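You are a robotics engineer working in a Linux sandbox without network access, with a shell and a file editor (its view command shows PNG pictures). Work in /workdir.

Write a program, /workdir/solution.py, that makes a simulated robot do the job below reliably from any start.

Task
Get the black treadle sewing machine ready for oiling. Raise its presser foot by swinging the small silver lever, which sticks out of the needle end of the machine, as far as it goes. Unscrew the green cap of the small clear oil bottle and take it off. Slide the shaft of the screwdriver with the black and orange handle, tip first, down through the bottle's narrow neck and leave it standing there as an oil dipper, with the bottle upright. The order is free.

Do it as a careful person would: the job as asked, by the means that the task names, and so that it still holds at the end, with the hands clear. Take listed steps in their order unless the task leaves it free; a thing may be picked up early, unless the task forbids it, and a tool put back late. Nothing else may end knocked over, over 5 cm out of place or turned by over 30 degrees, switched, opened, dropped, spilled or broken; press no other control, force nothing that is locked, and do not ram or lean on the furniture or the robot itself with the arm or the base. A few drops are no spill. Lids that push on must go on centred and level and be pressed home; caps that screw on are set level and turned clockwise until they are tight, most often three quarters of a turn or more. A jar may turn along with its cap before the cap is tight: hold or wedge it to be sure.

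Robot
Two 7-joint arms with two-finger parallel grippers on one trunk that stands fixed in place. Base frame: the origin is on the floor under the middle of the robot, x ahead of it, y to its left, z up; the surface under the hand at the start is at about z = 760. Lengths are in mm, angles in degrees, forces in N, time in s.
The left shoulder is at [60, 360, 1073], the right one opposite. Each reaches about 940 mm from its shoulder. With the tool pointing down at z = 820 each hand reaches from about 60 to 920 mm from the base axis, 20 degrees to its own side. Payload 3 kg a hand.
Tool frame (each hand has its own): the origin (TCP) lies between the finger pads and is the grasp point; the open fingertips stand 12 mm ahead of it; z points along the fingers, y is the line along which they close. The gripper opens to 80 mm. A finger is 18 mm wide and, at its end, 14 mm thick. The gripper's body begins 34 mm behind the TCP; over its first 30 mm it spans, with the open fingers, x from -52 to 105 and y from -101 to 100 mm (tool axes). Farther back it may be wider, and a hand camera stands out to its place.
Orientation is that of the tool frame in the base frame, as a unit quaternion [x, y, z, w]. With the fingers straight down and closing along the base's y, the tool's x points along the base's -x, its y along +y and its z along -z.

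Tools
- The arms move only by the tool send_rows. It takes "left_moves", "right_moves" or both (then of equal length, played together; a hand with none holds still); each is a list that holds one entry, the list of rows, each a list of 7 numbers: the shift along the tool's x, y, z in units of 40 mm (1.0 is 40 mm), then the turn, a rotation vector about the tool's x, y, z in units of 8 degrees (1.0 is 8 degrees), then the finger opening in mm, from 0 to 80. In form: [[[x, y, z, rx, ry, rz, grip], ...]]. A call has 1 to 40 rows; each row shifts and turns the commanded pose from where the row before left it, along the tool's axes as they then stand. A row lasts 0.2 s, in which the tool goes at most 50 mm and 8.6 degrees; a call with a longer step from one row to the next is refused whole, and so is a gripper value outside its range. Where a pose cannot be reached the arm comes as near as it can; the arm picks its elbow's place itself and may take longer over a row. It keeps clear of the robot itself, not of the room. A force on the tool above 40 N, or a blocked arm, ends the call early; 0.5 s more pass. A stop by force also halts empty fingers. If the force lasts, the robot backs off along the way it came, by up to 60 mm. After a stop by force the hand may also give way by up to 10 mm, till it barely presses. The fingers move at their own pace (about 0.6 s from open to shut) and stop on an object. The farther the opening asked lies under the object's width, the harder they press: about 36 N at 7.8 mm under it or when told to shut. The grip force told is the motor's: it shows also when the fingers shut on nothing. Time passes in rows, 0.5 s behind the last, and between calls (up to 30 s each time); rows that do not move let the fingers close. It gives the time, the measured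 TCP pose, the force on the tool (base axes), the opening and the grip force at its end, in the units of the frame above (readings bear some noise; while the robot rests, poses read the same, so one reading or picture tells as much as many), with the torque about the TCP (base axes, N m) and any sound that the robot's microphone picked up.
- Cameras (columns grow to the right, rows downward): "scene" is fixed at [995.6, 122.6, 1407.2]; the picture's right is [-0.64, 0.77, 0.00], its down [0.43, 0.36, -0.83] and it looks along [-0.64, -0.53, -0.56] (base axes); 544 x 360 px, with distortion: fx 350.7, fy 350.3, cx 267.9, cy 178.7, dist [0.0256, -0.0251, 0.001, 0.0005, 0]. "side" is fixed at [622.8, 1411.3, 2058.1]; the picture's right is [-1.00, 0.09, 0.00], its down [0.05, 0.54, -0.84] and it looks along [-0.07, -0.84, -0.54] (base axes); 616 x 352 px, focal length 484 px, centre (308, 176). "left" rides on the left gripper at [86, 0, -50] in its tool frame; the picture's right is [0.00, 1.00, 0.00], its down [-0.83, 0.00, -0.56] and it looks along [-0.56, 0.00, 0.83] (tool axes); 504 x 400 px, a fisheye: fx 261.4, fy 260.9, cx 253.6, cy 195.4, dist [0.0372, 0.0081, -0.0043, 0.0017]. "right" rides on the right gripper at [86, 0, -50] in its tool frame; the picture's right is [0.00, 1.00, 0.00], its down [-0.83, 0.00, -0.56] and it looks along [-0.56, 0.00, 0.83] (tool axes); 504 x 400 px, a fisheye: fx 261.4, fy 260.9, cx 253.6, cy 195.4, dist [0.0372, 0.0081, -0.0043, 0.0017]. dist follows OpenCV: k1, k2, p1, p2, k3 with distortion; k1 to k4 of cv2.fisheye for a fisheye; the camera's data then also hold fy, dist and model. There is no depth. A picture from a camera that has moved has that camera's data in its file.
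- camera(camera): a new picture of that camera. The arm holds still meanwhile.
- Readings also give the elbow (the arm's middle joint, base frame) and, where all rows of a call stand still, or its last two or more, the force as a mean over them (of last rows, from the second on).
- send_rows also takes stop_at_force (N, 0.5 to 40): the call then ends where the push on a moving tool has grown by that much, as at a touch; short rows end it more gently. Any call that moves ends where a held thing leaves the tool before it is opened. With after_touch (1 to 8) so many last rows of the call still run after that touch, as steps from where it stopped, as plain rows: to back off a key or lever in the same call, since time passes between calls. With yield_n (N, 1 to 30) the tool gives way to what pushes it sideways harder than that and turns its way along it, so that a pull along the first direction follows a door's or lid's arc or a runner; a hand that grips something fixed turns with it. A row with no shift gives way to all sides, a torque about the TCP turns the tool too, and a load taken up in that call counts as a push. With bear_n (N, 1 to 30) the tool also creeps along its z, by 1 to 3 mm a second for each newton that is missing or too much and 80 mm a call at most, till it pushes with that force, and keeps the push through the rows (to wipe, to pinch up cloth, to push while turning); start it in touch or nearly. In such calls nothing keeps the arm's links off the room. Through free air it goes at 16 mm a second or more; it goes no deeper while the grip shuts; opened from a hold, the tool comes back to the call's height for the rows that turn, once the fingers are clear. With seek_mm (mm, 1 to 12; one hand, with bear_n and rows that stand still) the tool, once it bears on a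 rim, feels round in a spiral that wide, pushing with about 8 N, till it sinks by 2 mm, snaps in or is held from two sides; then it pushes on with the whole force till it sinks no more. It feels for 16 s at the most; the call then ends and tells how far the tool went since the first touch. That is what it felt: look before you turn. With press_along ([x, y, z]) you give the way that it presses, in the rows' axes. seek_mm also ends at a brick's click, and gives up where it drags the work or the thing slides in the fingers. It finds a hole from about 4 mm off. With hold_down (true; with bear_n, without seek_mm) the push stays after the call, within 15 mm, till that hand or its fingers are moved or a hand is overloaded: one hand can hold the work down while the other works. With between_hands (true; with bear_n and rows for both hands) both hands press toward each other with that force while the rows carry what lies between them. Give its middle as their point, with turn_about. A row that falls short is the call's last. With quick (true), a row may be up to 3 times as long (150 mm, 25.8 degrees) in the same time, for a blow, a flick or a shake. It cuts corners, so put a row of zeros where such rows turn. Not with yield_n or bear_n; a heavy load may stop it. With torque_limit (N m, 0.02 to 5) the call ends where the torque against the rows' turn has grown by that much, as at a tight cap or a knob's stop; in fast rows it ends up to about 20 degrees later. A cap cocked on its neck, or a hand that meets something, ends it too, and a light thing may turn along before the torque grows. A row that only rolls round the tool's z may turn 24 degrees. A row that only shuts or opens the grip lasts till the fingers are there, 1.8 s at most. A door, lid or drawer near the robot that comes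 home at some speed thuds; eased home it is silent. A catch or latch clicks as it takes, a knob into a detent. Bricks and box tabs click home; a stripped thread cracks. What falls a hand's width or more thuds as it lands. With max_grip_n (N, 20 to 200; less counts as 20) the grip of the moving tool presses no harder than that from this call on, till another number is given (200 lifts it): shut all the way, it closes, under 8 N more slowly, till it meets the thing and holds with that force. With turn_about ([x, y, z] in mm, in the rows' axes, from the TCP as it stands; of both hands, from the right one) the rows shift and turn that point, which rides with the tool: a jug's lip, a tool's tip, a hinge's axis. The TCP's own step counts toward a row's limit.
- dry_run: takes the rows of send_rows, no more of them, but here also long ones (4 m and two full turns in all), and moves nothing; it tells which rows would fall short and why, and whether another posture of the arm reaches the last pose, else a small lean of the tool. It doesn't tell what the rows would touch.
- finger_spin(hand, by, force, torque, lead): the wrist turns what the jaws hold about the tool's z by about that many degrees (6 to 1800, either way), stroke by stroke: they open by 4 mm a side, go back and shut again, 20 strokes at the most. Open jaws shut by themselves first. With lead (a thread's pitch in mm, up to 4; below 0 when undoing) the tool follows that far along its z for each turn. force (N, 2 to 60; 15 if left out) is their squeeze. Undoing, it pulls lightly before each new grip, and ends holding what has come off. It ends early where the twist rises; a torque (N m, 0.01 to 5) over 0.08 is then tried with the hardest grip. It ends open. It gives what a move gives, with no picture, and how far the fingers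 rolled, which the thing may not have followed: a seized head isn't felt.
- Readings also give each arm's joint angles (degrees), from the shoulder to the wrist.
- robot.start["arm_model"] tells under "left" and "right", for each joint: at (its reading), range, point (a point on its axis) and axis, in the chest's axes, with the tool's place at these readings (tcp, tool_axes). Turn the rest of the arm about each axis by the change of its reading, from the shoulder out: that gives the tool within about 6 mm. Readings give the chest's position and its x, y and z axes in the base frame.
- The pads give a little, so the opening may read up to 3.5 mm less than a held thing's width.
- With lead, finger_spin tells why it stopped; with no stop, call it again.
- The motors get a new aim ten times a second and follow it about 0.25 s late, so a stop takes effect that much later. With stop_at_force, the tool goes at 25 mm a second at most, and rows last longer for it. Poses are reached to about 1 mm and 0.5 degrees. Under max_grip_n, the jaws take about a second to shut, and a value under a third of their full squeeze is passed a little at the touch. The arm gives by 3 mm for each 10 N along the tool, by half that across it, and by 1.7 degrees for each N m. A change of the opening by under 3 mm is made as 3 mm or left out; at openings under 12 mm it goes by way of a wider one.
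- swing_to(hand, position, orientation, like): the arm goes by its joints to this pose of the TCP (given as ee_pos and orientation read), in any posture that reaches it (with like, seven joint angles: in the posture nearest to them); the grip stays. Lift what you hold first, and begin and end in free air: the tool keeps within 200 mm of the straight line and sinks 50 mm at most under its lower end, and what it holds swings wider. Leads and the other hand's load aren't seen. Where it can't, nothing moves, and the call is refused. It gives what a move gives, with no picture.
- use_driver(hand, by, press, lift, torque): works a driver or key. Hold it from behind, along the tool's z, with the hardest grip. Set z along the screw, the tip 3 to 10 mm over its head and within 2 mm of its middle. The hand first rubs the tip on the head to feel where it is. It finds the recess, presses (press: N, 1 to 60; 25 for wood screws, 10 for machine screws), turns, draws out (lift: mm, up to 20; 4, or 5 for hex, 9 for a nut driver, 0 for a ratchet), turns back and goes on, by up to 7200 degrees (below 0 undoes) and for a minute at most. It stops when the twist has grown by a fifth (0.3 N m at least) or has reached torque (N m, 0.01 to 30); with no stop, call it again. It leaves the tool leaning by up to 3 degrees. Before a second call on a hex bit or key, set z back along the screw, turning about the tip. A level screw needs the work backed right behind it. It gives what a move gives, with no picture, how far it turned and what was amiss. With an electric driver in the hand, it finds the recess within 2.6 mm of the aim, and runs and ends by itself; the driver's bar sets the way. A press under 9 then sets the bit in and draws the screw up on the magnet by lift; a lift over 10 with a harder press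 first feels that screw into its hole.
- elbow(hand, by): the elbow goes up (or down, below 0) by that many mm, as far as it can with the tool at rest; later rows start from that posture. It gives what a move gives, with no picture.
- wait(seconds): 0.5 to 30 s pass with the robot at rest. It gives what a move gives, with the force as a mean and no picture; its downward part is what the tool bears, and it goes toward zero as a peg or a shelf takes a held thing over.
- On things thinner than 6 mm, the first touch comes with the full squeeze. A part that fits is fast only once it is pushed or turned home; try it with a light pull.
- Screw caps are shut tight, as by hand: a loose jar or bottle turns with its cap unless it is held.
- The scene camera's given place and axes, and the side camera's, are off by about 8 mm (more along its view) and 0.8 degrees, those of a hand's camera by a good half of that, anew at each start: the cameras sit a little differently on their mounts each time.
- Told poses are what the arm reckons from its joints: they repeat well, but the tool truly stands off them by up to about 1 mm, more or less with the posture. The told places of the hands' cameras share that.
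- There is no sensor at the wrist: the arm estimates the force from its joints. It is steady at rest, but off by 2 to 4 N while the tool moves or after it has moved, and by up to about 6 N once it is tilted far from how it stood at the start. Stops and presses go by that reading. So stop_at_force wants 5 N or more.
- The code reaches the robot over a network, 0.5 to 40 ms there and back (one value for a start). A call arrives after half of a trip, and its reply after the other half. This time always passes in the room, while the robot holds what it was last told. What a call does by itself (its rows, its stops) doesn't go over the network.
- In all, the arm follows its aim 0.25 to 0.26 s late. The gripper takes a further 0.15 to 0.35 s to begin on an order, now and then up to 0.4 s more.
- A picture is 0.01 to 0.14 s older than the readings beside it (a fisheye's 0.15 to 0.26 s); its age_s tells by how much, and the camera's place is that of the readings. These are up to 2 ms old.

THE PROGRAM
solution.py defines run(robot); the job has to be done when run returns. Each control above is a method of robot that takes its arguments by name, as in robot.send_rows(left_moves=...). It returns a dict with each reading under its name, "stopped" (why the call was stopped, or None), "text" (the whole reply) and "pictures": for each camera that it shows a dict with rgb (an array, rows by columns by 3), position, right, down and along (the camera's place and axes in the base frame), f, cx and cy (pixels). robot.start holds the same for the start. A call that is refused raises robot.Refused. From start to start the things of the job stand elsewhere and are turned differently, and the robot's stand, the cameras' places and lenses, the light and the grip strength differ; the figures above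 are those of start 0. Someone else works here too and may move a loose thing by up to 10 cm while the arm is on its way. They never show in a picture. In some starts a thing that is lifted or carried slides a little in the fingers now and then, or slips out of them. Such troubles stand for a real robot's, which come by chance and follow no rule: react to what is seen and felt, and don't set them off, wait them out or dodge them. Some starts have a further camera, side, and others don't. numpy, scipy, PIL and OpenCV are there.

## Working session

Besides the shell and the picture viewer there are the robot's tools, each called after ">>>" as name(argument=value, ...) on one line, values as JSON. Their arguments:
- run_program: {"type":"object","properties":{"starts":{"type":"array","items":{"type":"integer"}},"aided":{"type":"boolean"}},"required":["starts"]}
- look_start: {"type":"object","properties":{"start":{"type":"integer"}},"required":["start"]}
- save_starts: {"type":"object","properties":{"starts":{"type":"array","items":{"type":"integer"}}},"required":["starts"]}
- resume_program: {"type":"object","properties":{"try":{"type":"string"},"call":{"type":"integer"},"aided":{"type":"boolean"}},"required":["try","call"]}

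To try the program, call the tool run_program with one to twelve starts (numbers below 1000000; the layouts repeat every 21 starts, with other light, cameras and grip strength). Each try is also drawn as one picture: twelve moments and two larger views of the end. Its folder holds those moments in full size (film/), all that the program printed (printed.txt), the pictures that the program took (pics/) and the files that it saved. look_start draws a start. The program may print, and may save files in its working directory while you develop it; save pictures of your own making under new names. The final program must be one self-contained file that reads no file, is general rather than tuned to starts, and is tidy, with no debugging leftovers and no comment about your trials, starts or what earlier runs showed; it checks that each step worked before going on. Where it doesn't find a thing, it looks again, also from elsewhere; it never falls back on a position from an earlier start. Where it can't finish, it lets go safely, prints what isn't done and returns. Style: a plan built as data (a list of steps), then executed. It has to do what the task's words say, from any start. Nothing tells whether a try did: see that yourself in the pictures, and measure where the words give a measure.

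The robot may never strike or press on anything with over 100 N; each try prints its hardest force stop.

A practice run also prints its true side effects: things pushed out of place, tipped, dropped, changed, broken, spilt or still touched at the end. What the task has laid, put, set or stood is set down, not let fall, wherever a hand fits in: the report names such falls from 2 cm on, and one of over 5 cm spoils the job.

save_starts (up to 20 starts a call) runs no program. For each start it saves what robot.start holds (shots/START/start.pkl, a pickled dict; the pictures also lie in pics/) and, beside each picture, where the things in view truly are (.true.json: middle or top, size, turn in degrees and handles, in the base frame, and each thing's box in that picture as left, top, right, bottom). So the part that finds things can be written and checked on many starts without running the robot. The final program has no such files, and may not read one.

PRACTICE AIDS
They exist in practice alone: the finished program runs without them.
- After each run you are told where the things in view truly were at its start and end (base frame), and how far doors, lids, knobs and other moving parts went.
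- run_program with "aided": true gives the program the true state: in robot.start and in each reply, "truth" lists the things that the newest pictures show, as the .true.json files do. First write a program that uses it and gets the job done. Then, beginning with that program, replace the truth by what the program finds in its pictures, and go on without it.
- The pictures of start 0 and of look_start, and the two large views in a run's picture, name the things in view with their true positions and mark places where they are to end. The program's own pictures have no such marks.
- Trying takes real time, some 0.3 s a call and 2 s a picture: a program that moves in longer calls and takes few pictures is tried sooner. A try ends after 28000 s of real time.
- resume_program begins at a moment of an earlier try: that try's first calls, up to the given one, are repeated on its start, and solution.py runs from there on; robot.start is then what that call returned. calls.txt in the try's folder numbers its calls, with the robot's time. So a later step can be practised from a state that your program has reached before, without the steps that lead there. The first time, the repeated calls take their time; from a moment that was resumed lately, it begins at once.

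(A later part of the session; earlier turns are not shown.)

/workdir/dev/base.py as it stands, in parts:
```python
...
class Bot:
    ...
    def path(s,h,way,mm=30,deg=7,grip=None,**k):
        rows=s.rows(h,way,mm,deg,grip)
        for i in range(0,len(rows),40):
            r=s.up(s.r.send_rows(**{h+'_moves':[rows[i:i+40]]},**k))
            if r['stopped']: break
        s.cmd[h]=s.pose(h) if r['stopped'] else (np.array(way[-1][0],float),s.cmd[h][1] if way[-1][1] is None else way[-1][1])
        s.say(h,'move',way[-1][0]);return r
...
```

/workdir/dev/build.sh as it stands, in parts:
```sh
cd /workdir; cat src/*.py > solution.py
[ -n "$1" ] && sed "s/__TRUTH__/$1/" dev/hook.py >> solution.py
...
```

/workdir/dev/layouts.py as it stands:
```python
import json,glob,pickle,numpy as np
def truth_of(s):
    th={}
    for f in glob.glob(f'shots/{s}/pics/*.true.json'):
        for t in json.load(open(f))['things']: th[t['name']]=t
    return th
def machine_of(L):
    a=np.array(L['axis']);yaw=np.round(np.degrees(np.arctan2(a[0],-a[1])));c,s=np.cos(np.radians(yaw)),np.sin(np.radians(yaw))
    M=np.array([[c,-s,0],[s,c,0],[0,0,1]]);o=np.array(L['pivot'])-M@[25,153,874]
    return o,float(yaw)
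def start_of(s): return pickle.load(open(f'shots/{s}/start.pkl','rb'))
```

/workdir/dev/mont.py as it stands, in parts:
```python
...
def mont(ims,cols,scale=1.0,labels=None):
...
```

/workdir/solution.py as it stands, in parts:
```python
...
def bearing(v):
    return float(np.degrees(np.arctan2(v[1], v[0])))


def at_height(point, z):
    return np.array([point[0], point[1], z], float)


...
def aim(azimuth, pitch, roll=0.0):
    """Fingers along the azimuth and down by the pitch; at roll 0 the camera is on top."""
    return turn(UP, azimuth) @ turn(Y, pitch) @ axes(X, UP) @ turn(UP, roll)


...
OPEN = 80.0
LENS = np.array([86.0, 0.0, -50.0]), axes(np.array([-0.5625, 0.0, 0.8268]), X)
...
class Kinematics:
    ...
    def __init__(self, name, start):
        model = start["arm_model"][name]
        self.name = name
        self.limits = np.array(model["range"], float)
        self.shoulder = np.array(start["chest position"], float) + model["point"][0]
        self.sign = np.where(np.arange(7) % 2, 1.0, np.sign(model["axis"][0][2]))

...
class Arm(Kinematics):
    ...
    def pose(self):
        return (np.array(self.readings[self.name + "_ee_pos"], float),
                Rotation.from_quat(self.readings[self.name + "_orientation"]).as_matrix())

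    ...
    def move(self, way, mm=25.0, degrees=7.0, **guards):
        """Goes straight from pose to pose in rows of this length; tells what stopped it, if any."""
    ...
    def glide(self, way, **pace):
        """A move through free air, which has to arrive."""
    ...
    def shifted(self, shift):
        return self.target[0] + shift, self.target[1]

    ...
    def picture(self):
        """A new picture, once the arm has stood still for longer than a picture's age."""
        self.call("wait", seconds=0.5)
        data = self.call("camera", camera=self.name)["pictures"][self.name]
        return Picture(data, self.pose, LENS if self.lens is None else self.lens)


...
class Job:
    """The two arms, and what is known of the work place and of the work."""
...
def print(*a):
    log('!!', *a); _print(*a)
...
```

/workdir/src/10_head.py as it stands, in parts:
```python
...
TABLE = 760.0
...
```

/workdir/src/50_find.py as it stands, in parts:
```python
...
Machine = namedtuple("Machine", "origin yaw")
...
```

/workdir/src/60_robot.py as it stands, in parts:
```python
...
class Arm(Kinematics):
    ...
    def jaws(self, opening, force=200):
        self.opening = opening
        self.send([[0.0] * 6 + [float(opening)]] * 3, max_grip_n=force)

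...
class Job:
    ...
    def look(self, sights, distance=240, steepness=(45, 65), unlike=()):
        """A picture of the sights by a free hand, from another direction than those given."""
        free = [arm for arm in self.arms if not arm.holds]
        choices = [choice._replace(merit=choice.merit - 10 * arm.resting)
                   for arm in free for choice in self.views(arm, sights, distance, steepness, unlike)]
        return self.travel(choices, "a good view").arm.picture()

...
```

```bash
cd /workdir && cat runs/012_start2/log.txt | cut -c1-170
```

```text
      truth L [815.0, -148.0, 885.0] yaw None tilt None 0.0 
      truth B [666.0, -186.0, 835.0] yaw 40.0 tilt 0  
      truth D [726.0, 14.0, 775.0] yaw 89.0 tilt 0  [[725.0, -43.0, 775.0]]
      truth C [666.0, -186.0, 908.0] yaw 40.0 tilt 0  
== find the sewing machine
   > find_machine 2 ('err', array([-1.9,  9.7]), 0.1)
   > find_cap 2 ('err', array([ 0.2, -1.5,  0. ]))
   > find_lying_driver 2 ('err', array([-0.1,  2.5, -0.5]), 'tip', array([ 0.8,  2.5, -0.5]))
== raise the presser foot
1 4.2 l swing_to   [ 518.6  473.5 1207.7] w 79.9 F [-0.5  0.4  1.3] dq 2  
2 6.2 l swing_to   [ 339.1  660.1 1220.1] w 79.9 F [ 1.5  0.6 -1. ] dq 4  
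3 7.9 r swing_to   [ 675.  -237.1 1059.1] w 79.9 F [-1.7 -1.7 -1.2] dq 1  
4 9.4 r swing_to   [716.6 -99.1 902. ] w 79.9 F [-2.2 -2.1 -1.1] dq 0  
6 10.4 r camera   [ 717. -100.  901.] w 79.9 F [-3.  -2.4 -1.3]   
   > find_machine 1 ('err', array([-2.1, -0.6]), 0.2)
7 17.0 r swing_to   [ 808.  -102.6  963.3] w 79.9 F [-4.4 -3.3 -2.7] dq 1  
8 18.1 r send_rows 3  [ 829.1 -127.7  951.5] w 79.9 F [-4.  -1.7 -2. ]   
9 21.5 r send_rows 14  [ 822.9 -128.9  887.9] w 79.9 F [-3.2 -4.  -1. ]   
      truth L [819.0, -148.0, 853.0] yaw None tilt None 41.9 
10 24.7 r send_rows 14 {'stop_at_force': 12} [ 824.6 -130.1  876.8] w 79.9 F [-4.8 -2.3 -0.8]  stopped in row 13 (right hand): the force on the tool changed by as much as
      truth L [823.0, -148.0, 847.0] yaw None tilt None 50.0 
11 27.2 r send_rows 10  [ 808.  -102.4  962.8] w 79.9 F [-3.6 -3.  -3.4]   
== hold the bottle
12 30.1 r swing_to   [ 819.7 -141.7 1049.9] w 79.9 F [-4.5 -2.5 -1.4] dq 1  
13 32.7 r swing_to   [ 647.1 -563.9 1178.5] w 79.9 F [-2.8 -0.8 -0.7] dq 1  
14 34.5 r swing_to   [ 340.8 -659.5 1219.6] w 79.9 F [ 0.  -1.7 -0.8] dq 0  
15 36.6 l swing_to   [ 513.1  600.  1149.9] w 79.9 F [ 0.3  0.9 -0.5] dq 0  
16 39.2 l swing_to   [ 691.5  348.2 1055.6] w 79.9 F [ 0.   0.5 -0.4] dq 0  
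17 41.9 l swing_to   [635.1 -75.  922.5] w 79.9 F [-3.3 -3.   0.4] dq 0  
18 42.8 l swing_to   [ 598.1 -135.3  898.6] w 79.9 F [-2.  -3.   1.8] dq 0  
19 43.7 l swing_to   [ 561.6 -185.7  878.8] w 79.9 F [-2.6 -3.8 -1.6] dq 0  
20 45.6 l send_rows 3  [ 561.4 -186.6  879.1] w 79.9 F [-3.1 -4.4 -1.4]   
22 46.6 l camera   [ 561.4 -186.4  878.9] w 79.9 F [-3.  -4.4 -1.3]   
   > find_cap 1 ('err', array([ 2.8, -1.5,  0. ]))
23 48.0 l send_rows 4  [ 603.7 -185.8  828.1] w 79.9 F [-2.2 -1.8 -0.4]   
24 51.2 l send_rows 13 {'stop_at_force': 9} [ 666.1 -185.3  818.3] w 79.9 F [-2.6 -3.8  0.5]   
25 53.5 l send_rows 3  [ 666.  -185.7  818.7] w 49.4 F [-2.8 -4.6  0.3]   
== unscrew the cap
26 56.4 r swing_to   [ 665.6 -187.5  991.2] w 79.9 F [-0.1 -0.7 -0.4] dq 1  
27 58.7 r send_rows 3  [ 666.4 -186.5  991.1] w 55.9 F [-0.3 -0.4 -0.5]   
29 59.7 r camera   [ 666.6 -185.9  991.1] w 55.9 F [-0.6 -0.9 -0.4]   
   > find_cap 1 ('err', array([-1.5, -0.3,  0. ]))
30 61.1 r send_rows 4  [ 666.1 -184.9  935.8] w 55.9 F [-0.7 -0.1 -0.7]   
31 63.1 r send_rows 7 {'stop_at_force': 9} [ 666.1 -184.6  910.8] w 55.9 F [-0.3  0.2  0.5]   
32 70.0 r finger_spin  {'by': -60.0} [ 665.5 -185.1  911. ] w 50.2 F [-0.1 -0.5 -0.2]   
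33 72.2 r send_rows 8  [ 667.2 -184.8  912. ] w 56.4 F [-0.1  0.  -1.1]   
34 79.2 r finger_spin  {'by': -60.0} [ 666.6 -185.1  912.6] w 50.2 F [-0.6 -0.2 -0.4]   
35 81.3 r send_rows 8  [ 666.  -185.7  911.6] w 56.4 F [-0.3 -0.5 -1.3]   
36 88.2 r finger_spin  {'by': -60.0} [ 665.9 -185.3  912.3] w 50.2 F [ 0.1 -1.1 -0.7]   
37 90.4 r send_rows 8  [ 665.6 -185.7  912.7] w 56.4 F [-0.1 -0.4 -1.3]   
38 97.3 r finger_spin  {'by': -60.0} [ 665.5 -185.2  913.2] w 50.2 F [-1.2 -0.3 -0.7]   
39 99.5 r send_rows 8  [ 666.7 -184.8  912.5] w 56.4 F [-1.  -0.3 -0.5]   
40 106.4 r finger_spin  {'by': -60.0} [ 666.1 -185.   913.3] w 50.2 F [-0.5 -0.8 -2. ]   
41 108.5 r send_rows 8  [ 666.6 -184.3  913.3] w 56.4 F [-0.3 -0.5 -1.2]   
42 115.5 r finger_spin  {'by': -60.0} [ 666.4 -185.2  914. ] w 50.0 F [-0.3  0.1 -0.7]   
43 117.6 r send_rows 8  [ 666.2 -185.1  914.5] w 55.9 F [-0.8 -1.2 -0.1]   
44 124.5 r finger_spin  {'by': -60.0} [ 665.8 -185.2  915. ] w 48.9 F [-0.7 -1.  -0.1]   
45 126.7 r send_rows 8  [ 666.8 -185.2  913.5] w 55.9 F [ 0.  -0.2  0.4]   
46 128.6 r send_rows 3  [ 666.6 -185.2  913.4] w 31.9 F [-0.2 -0.4  0.2]   
47 130.6 r send_rows 7 {'stop_at_force': 9} [ 666.3 -185.6  927.8] w 31.9 F [ 1.9 -0.5 -0.6]   
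      truth C [666.0, -185.0, 925.0] yaw 105.0 tilt 0  
== lay the cap down
48 131.3 r send_rows 1  [ 665.8 -185.4  949. ] w 31.9 F [ 0.2 -1.  -0.9]   
      truth C [665.0, -185.0, 947.0] yaw 105.0 tilt 0  
49 139.0 r send_rows 33  [649.8  20.3 782.3] w 31.9 F [ 0.1 -0.4 -0.7]   
      truth C [650.0, 21.0, 780.0] yaw -75.0 tilt 0  
50 141.4 r send_rows 9 {'stop_at_force': 7} [650.2  20.1 771.7] w 32.1 F [-0.9 -1.   5. ]   
      truth C [651.0, 20.0, 769.0] yaw -75.0 tilt 0  
51 143.3 r send_rows 3  [650.2  20.1 771.8] w 55.9 F [0.3 0.1 0.6]   
      truth C [651.0, 21.0, 767.0] yaw -75.0 tilt 0  
52 145.5 r send_rows 8  [649.3  19.5 949.8] w 55.9 F [ 0.   0.  -1.1]   
== let go of the bottle
53 147.8 r swing_to   [ 681.4 -273.7 1061.9] w 55.9 F [-0.2 -0.6 -0.6] dq 2  
54 149.6 r swing_to   [ 556.2 -529.6 1174.7] w 55.9 F [-0.9 -0.9  0.1] dq 6  
55 151.9 r swing_to   [ 340.9 -661.1 1219.7] w 55.9 F [ 0.5 -0.9 -0.5] dq 1  
56 153.3 l send_rows 3  [ 665.5 -185.6  818.5] w 79.9 F [-2.6 -4.   0.5]   
57 155.8 l send_rows 10  [ 560.8 -184.7  878.3] w 79.9 F [-2.4 -3.4  0.5]   
== pick up the screwdriver
58 158.4 l swing_to   [ 618.8 -105.3  929.4] w 79.9 F [-2.8 -3.3  0. ] dq 0  
59 160.6 l swing_to   [ 693.9  336.4 1057.9] w 79.9 F [ 1.  -2.3  1.4] dq 1  
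60 162.6 l swing_to   [ 512.5  598.6 1153.8] w 79.9 F [0.8 2.3 0.3] dq 0  
61 164.4 l swing_to   [ 340.   660.6 1219.8] w 79.9 F [1.3 0.8 0.7] dq 4  
62 167.0 r swing_to   [ 651.4 -446.5 1142.1] w 55.9 F [ 0.2 -1.  -1.4] dq 7  
63 169.5 r swing_to   [718.5 -28.4 942.4] w 55.9 F [-0.5 -0.1 -0.3] dq 2  
64 171.1 r swing_to   [725.1 -36.1 887.4] w 55.9 F [ 0.  -1.  -0.3] dq 1  
65 172.7 r send_rows 3  [725.1 -36.  887.3] w 79.9 F [-0.1 -0.8 -0.4]   
67 173.7 r camera   [725.1 -36.  887.3] w 79.9 F [-0.1 -0.8 -0.5]   
   > find_lying_driver 1 ('err', array([ 0.6, -3.6, -0.5]), 'tip', array([ 1.6, -3.6, -0.5]))
68 175.6 r send_rows 4  [725.3 -35.6 812.7] w 55.9 F [-0.5  0.4 -0.1]   
69 177.5 r send_rows 7 {'stop_at_force': 9} [725.  -36.1 777.9] w 55.9 F [-0.8 -0.9  0.7]   
70 179.1 r send_rows 3  [724.9 -36.1 777.8] w 32.7 F [-0.9 -0.7  0.8]   
71 180.8 r send_rows 6  [725.  -36.3 837.4] w 32.7 F [ 0.  -0.2 -2. ]   
      truth D [726.0, 14.0, 835.0] yaw 89.0 tilt 0  [[725.0, -43.0, 834.0]]
== slide the screwdriver into the bottle
72 185.6 r send_rows 21  [ 663.8 -183.5 1083.9] w 32.7 F [-5.1 -2.4 -2.9]   
      truth D [665.0, -183.0, 1035.0] yaw 126.0 tilt 88  [[666.0, -185.0, 1092.0]]
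73 187.5 l swing_to   [ 534.3  590.4 1077.6] w 79.9 F [-2.  -0.1 -0.4] dq 2  
74 189.3 l swing_to   [663.9 384.4 971.7] w 79.9 F [0.3 0.7 0.1] dq 2  
75 191.0 l swing_to   [708.7 148.5 963.4] w 79.9 F [-1.6 -0.1 -0.3] dq 1  
76 192.8 l swing_to   [ 722.8   -0.7 1014.3] w 79.9 F [-2.7 -1.9 -0.7] dq 2  
      truth D [665.0, -183.0, 1035.0] yaw 125.0 tilt 88  [[666.0, -185.0, 1092.0]]
78 193.8 l camera   [ 722.3   -0.9 1013.4] w 79.9 F [-2.6 -1.4 -2.1]   
79 194.7 l swing_to   [ 722.3   -0.9 1013.4] w 79.9 F [-2.6 -1.4 -2. ] dq 2  
81 195.8 l camera   [ 722.3   -0.9 1013.4] w 79.9 F [-2.6 -1.3 -2. ]   
   > find_raised_driver 2 ('err', array([ 4.5, -3.4,  0.9]), 'tip', array([  3.8, -16.9,   1.3]))
82 196.9 r send_rows 1  [ 663.8 -183.8 1083.8] w 32.7 F [-5.6 -2.9 -2.8]   
      truth D [665.0, -185.0, 1035.0] yaw -156.0 tilt 90  [[666.0, -186.0, 1092.0]]
83 198.8 r send_rows 23 {'stop_at_force': 8} [ 663.8 -184.5 1060.8] w 32.7 F [-6.  -3.  -1.1]  stopped in row 7 (right hand): the force on the tool changed by as much as 
      truth D [666.0, -186.0, 1012.0] yaw -164.0 tilt 90  [[666.0, -186.0, 1069.0]]
84 199.5 r send_rows 1  [ 663.5 -183.4 1083.2] w 32.7 F [-6.3 -3.5 -2.2]   
      truth D [665.0, -185.0, 1034.0] yaw -166.0 tilt 90  [[666.0, -185.0, 1091.0]]
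!! slide the screwdriver into the bottle: the screwdriver did not go into the neck
== slide the screwdriver into the bottle
85 201.3 l swing_to   [710.2 152.9 967.9] w 79.9 F [-2.1 -0.2 -1.3] dq 1  
86 203.2 l swing_to   [663.7 389.4 976.4] w 79.9 F [-1.1  0.5  0.9] dq 0  
87 205.1 l swing_to   [ 530.8  594.3 1079.4] w 79.9 F [ 0.8 -0.1  0.4] dq 1  
88 207.0 l swing_to   [ 339.4  659.9 1220.4] w 79.9 F [1.7 0.8 0.1] dq 3  
89 208.8 r send_rows 6  [ 662.7 -184.2 1083. ] w 32.7 F [-4.9 -2.3 -1.6]   
90 211.4 l swing_to   [ 651.4  415.4 1160.7] w 79.9 F [-1.5  1.7 -0.7] dq 4  
91 213.2 l swing_to   [ 691.8  -31.9 1099.6] w 79.9 F [-2.7  1.1 -0.2] dq 2  
      truth D [667.0, -184.0, 1034.0] yaw 168.0 tilt 89  [[669.0, -185.0, 1091.0]]
93 214.2 l camera   [ 691.7  -31.4 1100.9] w 79.9 F [-2.8  1.5 -0.2]   
94 216.2 l swing_to   [ 696.7   -7.8 1056.6] w 79.9 F [-1.7  1.1 -0.1] dq 1  
96 217.2 l camera   [ 696.7   -7.8 1056.6] w 79.9 F [-1.7  1.  -0.1]   
   > find_raised_driver 2 ('err', array([  6.2, -13.6,   1.6]), 'tip', array([ 14.5, -28.4,   2.6]))
97 219.2 r send_rows 1  [ 661.1 -183.5 1081.6] w 32.1 F [-5.4 -1.3 -2.1]   
      truth D [666.0, -184.0, 1033.0] yaw -61.0 tilt 91  [[666.0, -184.0, 1090.0]]
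98 221.0 r send_rows 23 {'stop_at_force': 8} [ 661.6 -183.4 1060.2] w 32.1 F [-6.1 -2.3 -0.6]  stopped in row 7 (right hand): the force on the tool changed by as much as 
      truth D [667.0, -185.0, 1012.0] yaw -63.0 tilt 91  [[667.0, -184.0, 1068.0]]
99 221.8 r send_rows 1  [ 661.  -184.7 1083. ] w 32.1 F [-5.  -2.  -2.7]   
      truth D [666.0, -186.0, 1034.0] yaw -61.0 tilt 91  [[666.0, -185.0, 1091.0]]
!! slide the screwdriver into the bottle: the screwdriver did not go into the neck
== slide the screwdriver into the bottle
100 223.6 l swing_to   [ 648.4  425.6 1118.8] w 79.9 F [-0.7 -0.4  0.6] dq 5  
101 225.3 l swing_to   [ 339.   659.8 1219.8] w 79.9 F [ 0.1 -0.6  0.3] dq 4  
102 227.5 r send_rows 8  [ 662.8 -181.7 1082.5] w 32.1 F [-5.6 -4.  -1.7]   
      truth D [665.0, -185.0, 1034.0] yaw -121.0 tilt 90  [[666.0, -185.0, 1090.0]]
!! slide the screwdriver into the bottle: no arm has a free way to a good view
== slide the screwdriver into the bottle
103 228.6 r send_rows 2  [ 663.  -181.6 1082.5] w 32.1 F [-5.6 -3.5 -1.9]   
!! slide the screwdriver into the bottle: no arm has a free way to a good view
== slide the screwdriver into the bottle
104 229.7 r send_rows 2  [ 663.  -181.6 1082.6] w 32.1 F [-5.8 -3.4 -1.8]   
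!! slide the screwdriver into the bottle: no arm has a free way to a good view
== slide the screwdriver into the bottle
105 230.8 r send_rows 2  [ 663.  -181.6 1082.5] w 32.1 F [-5.7 -3.5 -1.9]   
!! slide the screwdriver into the bottle: no arm has a free way to a good view
== clear the hands
106 232.9 r swing_to   [ 657.8 -260.7 1088.1] w 32.1 F [-4.7 -2.9 -2.5] dq 2  
      truth D [666.0, -250.0, 1041.0] yaw 65.0 tilt 76  [[659.0, -267.0, 1095.0]]
107 234.5 r swing_to   [ 624.9 -421.7 1082. ] w 32.1 F [-1.3 -2.  -2.4] dq 1  
      truth D [665.0, -400.0, 1063.0] yaw 30.0 tilt 24  [[619.0, -428.0, 1080.0]]
108 237.1 r swing_to   [ 505.5 -585.7 1132.1] w 32.1 F [-0.4 -1.1 -1.2] dq 0  
      truth D [554.0, -592.0, 1123.0] yaw -7.0 tilt 7  [[498.0, -585.0, 1129.0]]
109 239.6 r swing_to   [ 340.  -660.2 1220.3] w 32.1 F [ 0.5 -0.5 -1.7] dq 0  
      truth D [375.0, -695.0, 1217.0] yaw -45.0 tilt 7  [[335.0, -655.0, 1216.0]]
!! Not done: slide the screwdriver into the bottle; check the dipper
```

View /workdir/runs/012_start2/film.png

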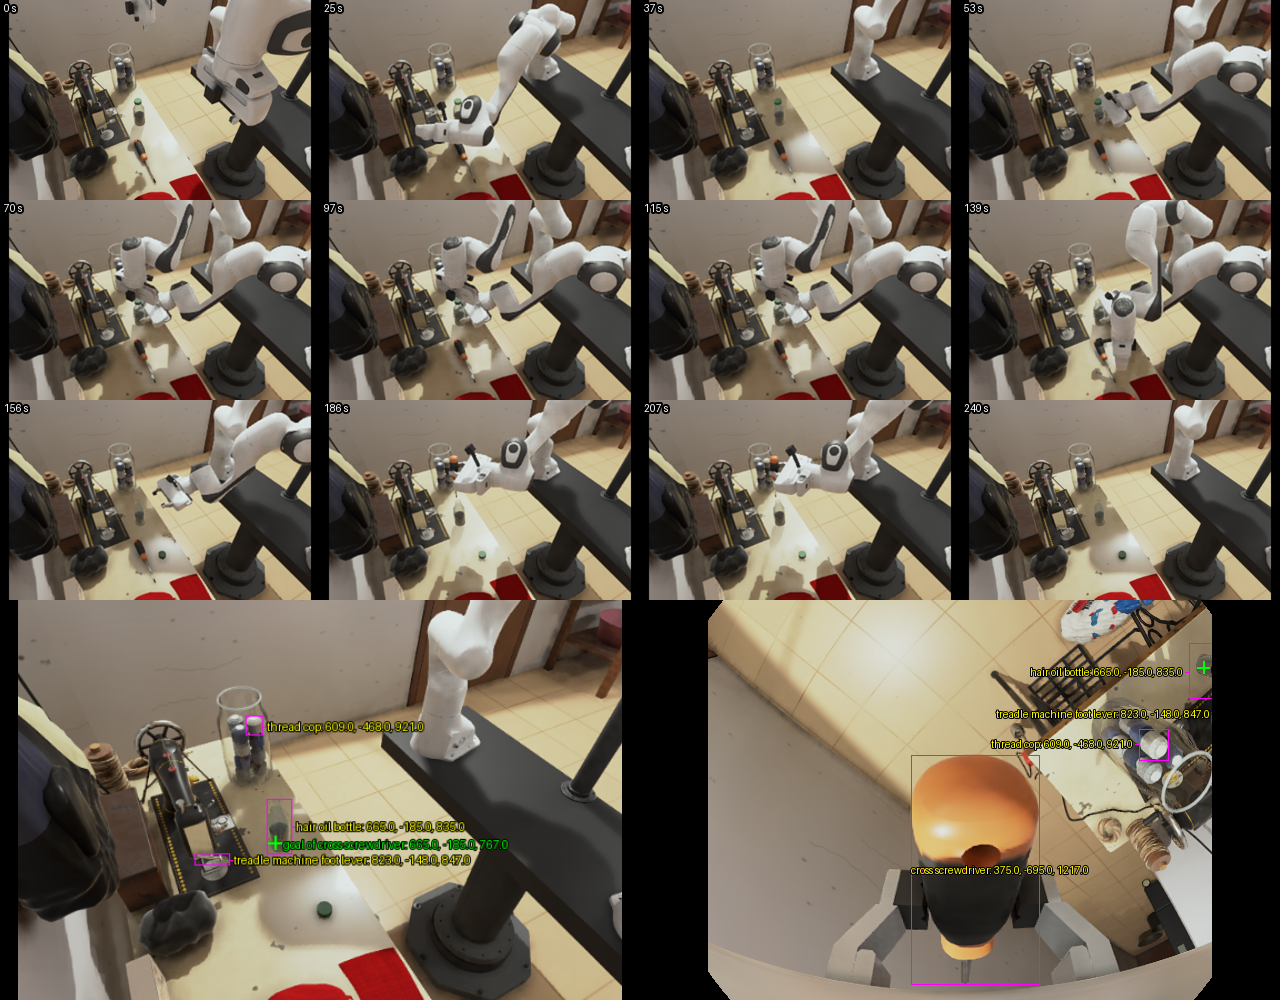

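```bash
cd /workdir && ls runs/012_start2/pics | grep png | tr '\n' ' '; cat dev/lib.py; cat dev/mont.py; grep -n "^8[0-4]\|^ *8[0-4]" runs/012_start2/calls.txt | cut -c1-400
```

```text
000_left.png 000_right.png 000_scene.png 000_side.png 007_right.png 028_left.png 038_right.png 089_right.png 101_left.png 105_left.png 118_left.png 121_left.png import sys,glob,time,os,pickle,json
sys.path.insert(0,'/workdir/dev')
from layouts import *
from mont import mont
for f in sorted(glob.glob('/workdir/src/*.py')): exec(compile(open(f).read(),f,'exec'))
np.set_printoptions(precision=1,suppress=True,linewidth=170)
def pose_in(st,h): return np.array(st[h+'_ee_pos']),Rotation.from_quat(st[h+'_orientation']).as_matrix()
def show(im): return np.clip(im,0,255).astype(np.uint8)[...,::-1].copy()
def start_pics(s):
    L=pickle.load(open('/workdir/dev/lens.pkl','rb'));st=start_of(s)
    return [Picture(st['pictures'][h],pose_in(st,h),L[s,h]) for h in ('left','right')]
def wrap(a): return (a+180)%360-180
def old_pic(f,lens=None):
    c=json.load(open(f[:-4]+'.json'));c['rgb']=cv2.imread(f)[...,::-1].copy()
    A=np.column_stack([c['right'],c['down'],c['along']]);R=A@(LENS[1]@turn(UP,90)).T;R=Rotation.from_matrix(R).as_matrix();pose=(np.array(c['position'])-R@LENS[0],R)
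    if lens is None: lens=find_lens([Picture(c,pose,LENS)],80.2)
    P=Picture(c,pose,lens);P.rgb=c['rgb'];P.lens=lens;return P
def flat(P,m,o,ex,ey,nx,ny,S=3,step=20):
    g=np.stack(np.meshgrid(np.arange(0,nx,1/S),np.arange(0,ny,1/S)),-1);pts=np.array(o,float)+g[...,:1]*np.array(ex)+g[...,1:]*np.array(ey)
    im=show(cv2.remap(P.rgb,P.pixels(in_base(m,pts)).astype(np.float32),None,cv2.INTER_CUBIC)*1.25)
    for ax,(e,n) in enumerate(((ex,nx),(ey,ny))):
        k=np.abs(e).argmax()
        for t in range(n):
            v=o[k]+t*e[k]
            if v%step==0:
                a,b=((t*S,0),(t*S,ny*S)) if ax==0 else ((0,t*S),(nx*S,t*S));ov=im.copy();cv2.line(ov,a,b,(0,255,0));im=cv2.addWeighted(im,.7,ov,.3,0);cv2.putText(im,str(int(v)),(a[0]+1,a[1]+10),0,.35,(0,255,255))
    return im

def lerr(l): return np.append(l[0]-LENS[0],twist(LENS[1],l[1])[2]) if l else None
import sys,cv2,numpy as np
def mont(ims,cols,scale=1.0,labels=None):
    ims=[cv2.resize(i,None,fx=scale,fy=scale,interpolation=cv2.INTER_CUBIC if scale>1 else cv2.INTER_AREA) for i in ims]
    h=max(i.shape[0] for i in ims);w=max(i.shape[1] for i in ims)
    rows=(len(ims)+cols-1)//cols
    o=np.zeros((rows*h,cols*w,3),np.uint8)
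    for k,i in enumerate(ims):
        y,x=k//cols*h,k%cols*w
        o[y:y+i.shape[0],x:x+i.shape[1]]=i
        if labels: cv2.putText(o,str(labels[k]),(x+3,y+15),0,0.5,(0,255,255),1)
    return o
if __name__=='__main__':
    out,cols,scale=sys.argv[1],int(sys.argv[2]),float(sys.argv[3])
    fs=sys.argv[4:]
    cv2.imwrite(out,mont([cv2.imread(f) for f in fs],cols,scale,[f[-28:] for f in fs]))
80:80 195.8 s wait
81:81 195.8 s camera
82:82 196.9 s send_rows
83:83 198.8 s send_rows
84:84 199.5 s send_rows
```

```bash
cd /workdir && python3 dev/mont.py view/a.png 2 1.25 runs/012_start2/pics/{089_right,101_left,118_left,121_left}.png
```

```text
(no output)
```

View /workdir/view/a.png

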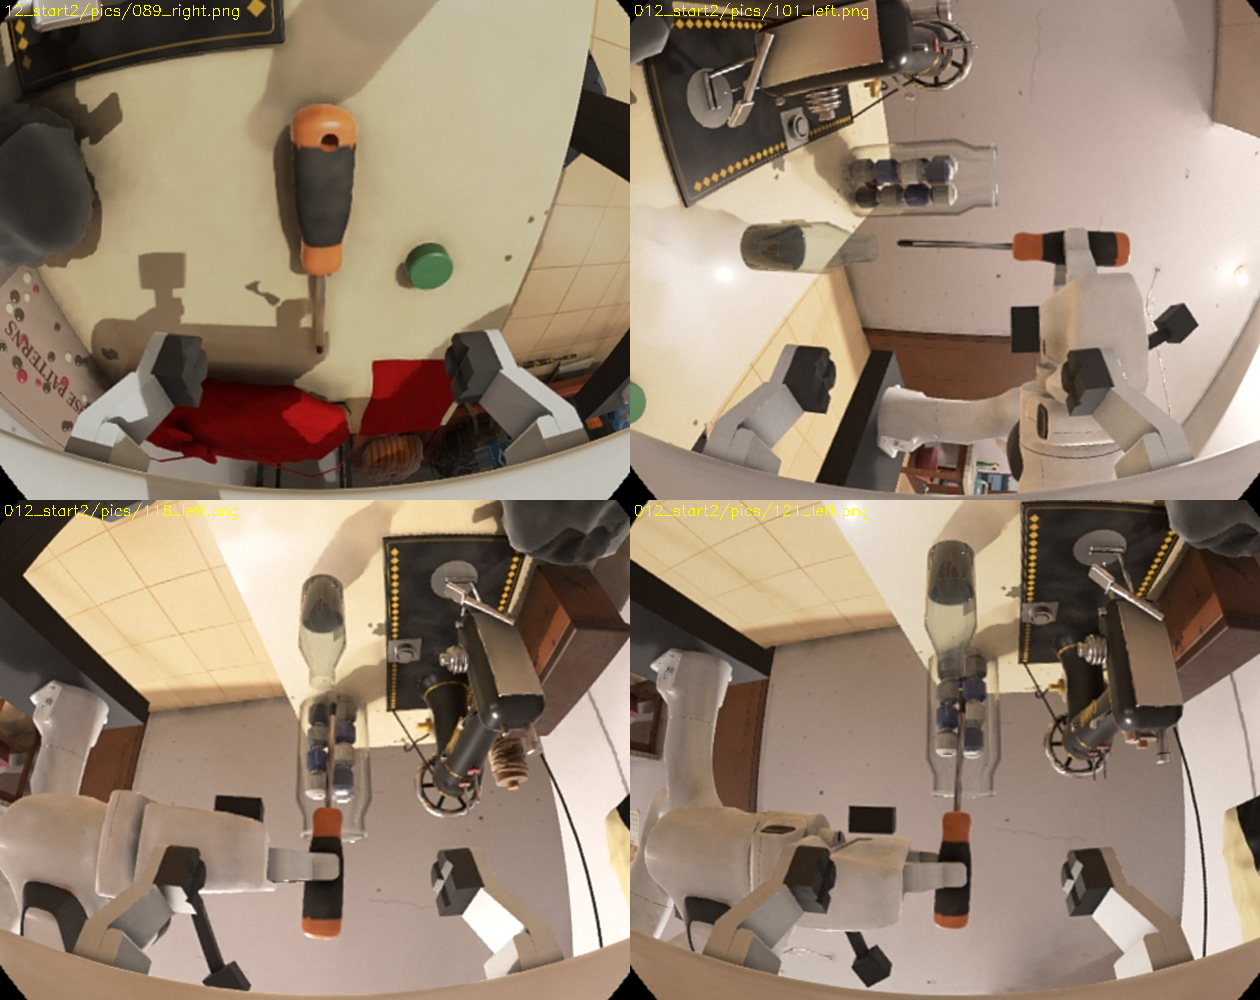

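```bash
cd /workdir && sed -n 45,60p runs/012_start2/calls.txt; cat > dev/xhead.py <<'E'

import pickle
np.set_printoptions(precision=1, suppress=True, linewidth=200)
MODEL = __MODEL__
def xjob(robot):
    robot.start.setdefault('arm_model', MODEL); robot.start.setdefault('pictures', {}); robot.start.setdefault('chest position', [0, 0, 1073.1])
    return Job(robot)
def tr(reply):
    for t in reply.get('truth') or []:
        if t['name'] in ('hair oil bottle', 'cross screwdriver', 'hair oil cap'): print(t['name'], t['centre'], t.get('tilt'), t.get('handles'))
E
cat > dev/xb.sh <<'E'
cd /workdir; cat src/*.py > solution.py
python3 - <<P
import pickle
st=pickle.load(open('shots/$2/start.pkl','rb'))
open('solution.py','a').write(open('dev/xhead.py').read().replace('__MODEL__',repr(st['arm_model']))+open('$1').read())
P
E
cat > dev/x2.py <<'E'
def run(robot):
    job = xjob(robot); L, R = job.arms
    print([k for k in robot.start])
    R.opening = OPEN
    neck = np.array([665.5, -185.3, 910])
    R.glide([(at_height(R.target[0], 1000), R.target[1])])
    for k, (az, dip, d) in enumerate(((0, 90, 130), (0, 90, 105), (0, 65, 110))):
        # camera looks straight at the neck
        a = bearing(R.target[1][:, 0])
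        r = aim(a, dip) @ LENS[1].T
        eye = neck - aim(a, dip)[:, 2] * d
        R.glide([(eye - r @ LENS[0], r)])
        R.picture(); print(R.pose[0], a)
E
sh dev/xb.sh dev/x2.py 2; python3 -c "
import pickle;st=pickle.load(open('shots/2/start.pkl','rb'));print(st['arm_model']['left'].keys())"
```

```text
45 126.7 s send_rows
46 128.6 s send_rows
47 130.6 s send_rows
48 131.3 s send_rows
49 139.0 s send_rows
50 141.4 s send_rows
51 143.3 s send_rows
52 145.5 s send_rows
53 147.8 s swing_to
54 149.6 s swing_to
55 151.9 s swing_to
56 153.3 s send_rows
57 155.8 s send_rows
58 158.4 s swing_to
59 160.6 s swing_to
60 162.6 s swing_to
dict_keys(['at', 'range', 'point', 'axis', 'slides', 'tcp', 'tool_axes'])
```

```bash
cd /workdir && cat > dev/x2.py <<'E'
def run(robot):
    job = xjob(robot); L, R = job.arms
    job.machine = Machine(np.array([835., -305, 0]), 0.)
    job.bottle = np.array([665.5, -185.3, TABLE]); L.holds = 'bottle'; L.opening = 50; R.resting = False
    R.jaws(OPEN)
    neck = at_height(job.bottle, 910)
    job.look(neck, 135, (89,))
    job.look(neck, 135, (55,))
    job.look(neck, 135, (25,))
E
sh dev/xb.sh dev/x2.py 2
```

```text
(no output)
```

>>> resume_program(try="012_start2", call=52)

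```text
start 2: the program ran to its end; ended at 160 s after 14 calls; force stops 0; side effects: hair oil bottle is still touched; picture: runs/013_start2/film.png
truly, at the start (base frame, mm): treadle machine foot lever middle [815.0, -148.0, 885.0], turned to 0.0 degrees (shut 0.0, open 50.0); hair oil bottle middle [666.0, -186.0, 835.0], turned 40.0 degrees; cross screwdriver middle [726.0, 14.0, 775.0], turned 89.0 degrees; thread cop middle [654.0, -446.0, 921.0], turned -90.0 degrees; thread cop middle [609.0, -468.0, 921.0], turned -90.0 degrees; hair oil cap middle [666.0, -186.0, 908.0], turned 40.0 degrees; thread cop middle [650.0, -496.0, 921.0], turned -90.0 degrees; thread cop middle [610.0, -463.0, 876.0], turned -90.0 degrees; thread cop middle [658.0, -448.0, 876.0], turned -90.0 degrees; tall plastic jar middle [638.0, -470.0, 887.0], turned -90.0 degrees; thread cop middle [646.0, -498.0, 876.0], turned -90.0 degrees; thread cop middle [611.0, -459.0, 831.0], turned -90.0 degrees; thread cop middle [661.0, -452.0, 831.0], turned -90.0 degrees; thread cop middle [642.0, -498.0, 831.0], turned -90.0 degrees; treadle machine hand wheel middle [845.0, -501.0, 919.0], turned to 0.0 degrees (shut 0.0, open 360.0); treadle machine needle bar middle [830.0, -185.0, 881.0], slid to 0.0 (shut 0.0, open 28.0)
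truly, at the end (base frame, mm): treadle machine foot lever middle [823.0, -148.0, 847.0], turned to 50.0 degrees (shut 0.0, open 50.0); hair oil bottle middle [665.0, -185.0, 835.0], turned 39.0 degrees; cross screwdriver middle [726.0, 14.0, 775.0], turned 89.0 degrees; bobbin middle [770.0, -315.0, 771.0], turned -90.0 degrees; treadle machine needle bar middle [830.0, -185.0, 881.0], slid to 0.0 (shut 0.0, open 28.0); treadle machine presser foot middle [845.0, -185.0, 787.0], slid to 11.5 (shut 0.0, open 12.0); hair oil cap middle [651.0, 21.0, 767.0], turned -75.0 degrees; thread cop middle [654.0, -446.0, 921.0], turned -90.0 degrees; thread cop middle [658.0, -448.0, 876.0], turned -90.0 degrees; thread cop middle [661.0, -452.0, 831.0], turned -90.0 degrees; thread cop middle [663.0, -455.0, 786.0], turned -90.0 degrees; thread cop middle [609.0, -468.0, 921.0], turned -90.0 degrees; treadle machine stitch dial middle [802.0, -425.0, 839.0], turned to 0.0 degrees (shut 0.0, open 140.0); thread cop middle [613.0, -455.0, 786.0], turned -90.0 degrees; thread cop middle [611.0, -459.0, 831.0], turned -90.0 degrees; thread cop middle [610.0, -463.0, 876.0], turned -90.0 degrees
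truly, parts that move: treadle machine foot lever turns from 0 (shut) to 50 (open) degrees: 0 at the start, 0 to 50 on the way, 50 at the end; treadle machine hand wheel turns from 0 (shut) to 360 (open) degrees: 0 at the start, 0 to 0 on the way, 0 at the end; treadle machine needle bar slides from 0 (shut) to 28 (open) mm: 0 at the start, 0 to 0 on the way, 0 at the end; treadle machine presser foot slides from 0 (shut) to 12 (open) mm: 0 at the start, 0 to 11.5 on the way, 11.5 at the end; treadle machine stitch dial turns from 0 (shut) to 140 (open) degrees: 0 at the start, 0 to 0 on the way, 0 at the end
```

```bash
cd /workdir && ls runs/013_start2/pics | grep png; cat runs/013_start2/printed.txt; python3 - <<'E'
import cv2,glob,sys
sys.path.insert(0,'dev')
from mont import mont
fs=sorted(glob.glob('runs/013_start2/pics/*right.png'))[-3:]
cv2.imwrite('view/a.png',mont([cv2.imread(f)[125:265,185:325] for f in fs],3,3.0))
E
```

```text
077_right.png
080_right.png
087_right.png
```

View /workdir/view/a.png

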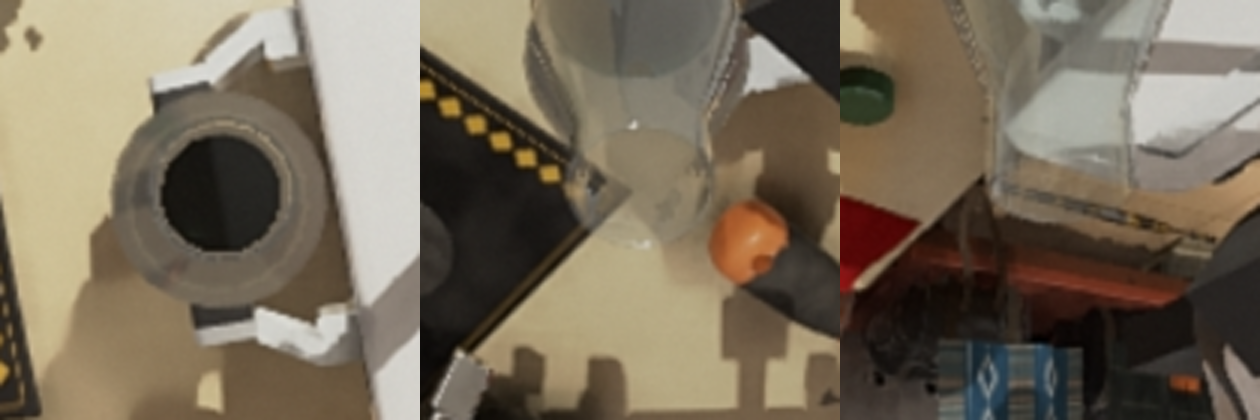

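```bash
cd /workdir && cat > dev/x2.py <<'E'
def run(robot):
    job = xjob(robot); L, R = job.arms
    R.opening = 0
    def go(shift, **k):
        s = R.move([R.shifted(np.array(shift, float))], **k)
        print(shift, R.pose[0], R.readings['right_wrist_force'], R.readings['right_torque'], s); tr(R.readings)
    go([0, 0, -15], mm=3)
    for k in range(6):
        go([0, 0, -2], mm=1)
    print(R.readings['text'][:900])
E
sh dev/xb.sh dev/x2.py 2; sed -i "s/if t\['name'\] in ('hair oil bottle', 'cross screwdriver', 'hair oil cap')/if t['name'] in ('hair oil bottle', 'cross screwdriver')/" dev/xhead.py solution.py
```

```text
(no output)
```

>>> resume_program(try="012_start2", call=82, aided=true)

```text
start 2: the program ran to its end; ended at 199 s after 7 calls; force stops 0; side effects: none; picture: runs/014_start2/film.png
truly, at the start (base frame, mm): treadle machine foot lever middle [815.0, -148.0, 885.0], turned to 0.0 degrees (shut 0.0, open 50.0); hair oil bottle middle [666.0, -186.0, 835.0], turned 40.0 degrees; cross screwdriver middle [726.0, 14.0, 775.0], turned 89.0 degrees; thread cop middle [654.0, -446.0, 921.0], turned -90.0 degrees; thread cop middle [609.0, -468.0, 921.0], turned -90.0 degrees; hair oil cap middle [666.0, -186.0, 908.0], turned 40.0 degrees; thread cop middle [650.0, -496.0, 921.0], turned -90.0 degrees; thread cop middle [610.0, -463.0, 876.0], turned -90.0 degrees; thread cop middle [658.0, -448.0, 876.0], turned -90.0 degrees; tall plastic jar middle [638.0, -470.0, 887.0], turned -90.0 degrees; thread cop middle [646.0, -498.0, 876.0], turned -90.0 degrees; thread cop middle [611.0, -459.0, 831.0], turned -90.0 degrees; thread cop middle [661.0, -452.0, 831.0], turned -90.0 degrees; thread cop middle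 [642.0, -498.0, 831.0], turned -90.0 degrees; treadle machine hand wheel middle [845.0, -501.0, 919.0], turned to 0.0 degrees (shut 0.0, open 360.0); treadle machine needle bar middle [830.0, -185.0, 881.0], slid to 0.0 (shut 0.0, open 28.0)
truly, at the end (base frame, mm): treadle machine foot lever middle [823.0, -148.0, 847.0], turned to 50.0 degrees (shut 0.0, open 50.0); hair oil bottle middle [665.0, -185.0, 835.0], turned 39.0 degrees; cross screwdriver middle [755.0, 4.0, 768.0], turned 110.0 degrees; hair oil cap middle [651.0, 21.0, 767.0], turned -75.0 degrees; treadle machine needle bar middle [830.0, -185.0, 881.0], slid to 0.0 (shut 0.0, open 28.0); treadle machine presser foot middle [845.0, -185.0, 787.0], slid to 11.5 (shut 0.0, open 12.0); tied bundle middle [834.0, 217.0, 798.0], turned -90.0 degrees; rag ball middle [933.0, -70.0, 799.0], turned -90.0 degrees; red sash middle [625.0, 266.0, 727.0], its own corners [[568.0, 319.0, 605.0], [566.0, 154.0, 761.0], [681.0, 135.0, 762.0], [681.0, 315.0, 627.0]], 54% lying open; bobbin middle [770.0, -315.0, 771.0], turned -90.0 degrees; pattern box middle [1004.0, 130.0, 812.0], turned -90.0 degrees; wooden box lid middle [980.0, -290.0, 865.0], turned -90.0 degrees; wooden box middle [980.0, -290.0, 810.0], turned -90.0 degrees; treadle machine stitch dial middle [802.0, -425.0, 839.0], turned to 0.0 degrees (shut 0.0, open 140.0); shoulder bag middle [1033.0, -143.0, 1279.0], turned -90.0 degrees; thread cop middle [654.0, -446.0, 921.0], turned -90.0 degrees
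truly, parts that move: treadle machine foot lever turns from 0 (shut) to 50 (open) degrees: 0 at the start, 0 to 50 on the way, 50 at the end; treadle machine hand wheel turns from 0 (shut) to 360 (open) degrees: 0 at the start, 0 to 0 on the way, 0 at the end; treadle machine needle bar slides from 0 (shut) to 28 (open) mm: 0 at the start, 0 to 0 on the way, 0 at the end; treadle machine presser foot slides from 0 (shut) to 12 (open) mm: 11.5 at the start, 11.5 to 11.5 on the way, 11.5 at the end; treadle machine stitch dial turns from 0 (shut) to 140 (open) degrees: 0 at the start, 0 to 0 on the way, 0 at the end
[0, 0, -15] [724.9 -35.2 895. ] [-0.7, -1.1, 0.3] [0.2, -0.23, 0.07] None
hair oil bottle [665.0, -185.0, 835.0] 0 None
cross screwdriver [755.0, 4.0, 768.0] 157 [[774.0, -48.0, 775.0]]
[0, 0, -2] [724.7 -35.4 892.6] [-1.1, -1.7, -0.1] [0.17, -0.34, 0.09] None
hair oil bottle [665.0, -185.0, 835.0] 0 None
cross screwdriver [755.0, 4.0, 768.0] 157 [[774.0, -48.0, 775.0]]
[0, 0, -2] [724.8 -35.1 890.3] [-0.8, -1.2, -0.6] [0.11, -0.34, 0.11] None
hair oil bottle [665.0, -185.0, 835.0] 0 None
cross screwdriver [755.0, 4.0, 768.0] 157 [[774.0, -48.0, 775.0]]
[0, 0, -2] [724.7 -35.1 888. ] [-1.8, -1.6, -0.5] [0.15, -0.44, 0.2] None
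hair oil bottle [665.0, -185.0, 835.0] 0 None
cross screwdriver [755.0, 4.0, 768.0] 157 [[774.0, -48.0, 775.0]]
[0, 0, -2] [725.  -35.3 885.6] [-1.2, -1.8, -1.3] [0.11, -0.4, 0.11] None
hair oil bottle [665.0, -185.0, 835.0] 0 None
cross screwdriver [755.0, 4.0, 768.0] 157 [[774.0, -48.0, 775.0]]
[0, 0, -2] [724.9 -35.4 884.8] [-1.7, -1.0, -0.9] [0.07, -0.41, 0.17] None
hair oil bottle [665.0, -185.0, 835.0] 0 None
cross screwdriver [755.0, 4.0, 768.0] 157 [[774.0, -48.0, 775.0]]
[0, 0, -2] [725.3 -34.6 882.4] [-1.8, -2.6, -0.3] [0.17, -0.39, 0.18] None
hair oil bottle [665.0, -185.0, 835.0] 0 None
cross screwdriver [755.0, 4.0, 768.0] 157 [[774.0, -48.0, 775.0]]
clock: 198.7
left_ee_pos: [708.0, 148.3, 963.1]
left_orientation: [0.851, 0.279, -0.132, 0.426]
left_wrist_force: [-0.9, -1.4, -0.6]
left_torque: [-0.4, -0.19, 0.08]
left_width: 79.9
left_grasp_force: 0.1
left_joint angles: [-46.7, 55.9, 67.2, 105.1, 4.6, 39.3, -143.5]
left_elbow: [306.9, 511.1, 1224.0]
right_ee_pos: [725.3, -34.6, 882.4]
right_orientation: [0.746, -0.621, 0.22, 0.099]
right_wrist_force: [-1.8, -2.6, -0.3]
right_torque: [0.17, -0.39, 0.18]
right_width: 0.0
right_grasp_force: 29.6
right_joint angles: [49.6, 52.3, -25.6, 74.1, -9.0, 60.2, -63.2]
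right_elbow: [279.0, -157.9, 1208.0]
right joints allow a turn about the tool's z of: [200.0, -160.0]
chest position: [-0.1, -0.0, 1073.0]
chest axes: [[1.0, 0.0, 0.0], [0.0, 1.0, 0.0], [0.0, 0.0, 1.0]]
```

```bash
cd /workdir; sed -n 66,92p runs/014_start2/calls.txt | tr '\n' ';'; ls runs/014_start2 runs/014_start2/film
```

```text
66 173.7 s wait;67 173.7 s camera;68 175.6 s send_rows;69 177.5 s send_rows;70 179.1 s send_rows;71 180.8 s send_rows;72 182.4 s send_rows;73 184.5 s swing_to;74 186.2 s swing_to;75 188.0 s swing_to;76 188.0 s swing_to;77 189.1 s wait;78 189.1 s camera;79 189.2 s swing_to;80 190.3 s wait;81 190.3 s camera;82 191.5 s send_rows;83 193.1 s send_rows;84 194.0 s send_rows;85 194.9 s send_rows;86 195.9 s send_rows;87 196.8 s send_rows;88 197.7 s send_rows;89 198.7 s send_rows;runs/014_start2:
calls.txt
film
film.png
printed.txt
solution.py

runs/014_start2/film:
00_143s.png
01_152s.png
02_152s.png
03_161s.png
04_161s.png
05_169s.png
06_169s.png
07_179s.png
08_179s.png
09_189s.png
10_189s.png
11_199s.png
```

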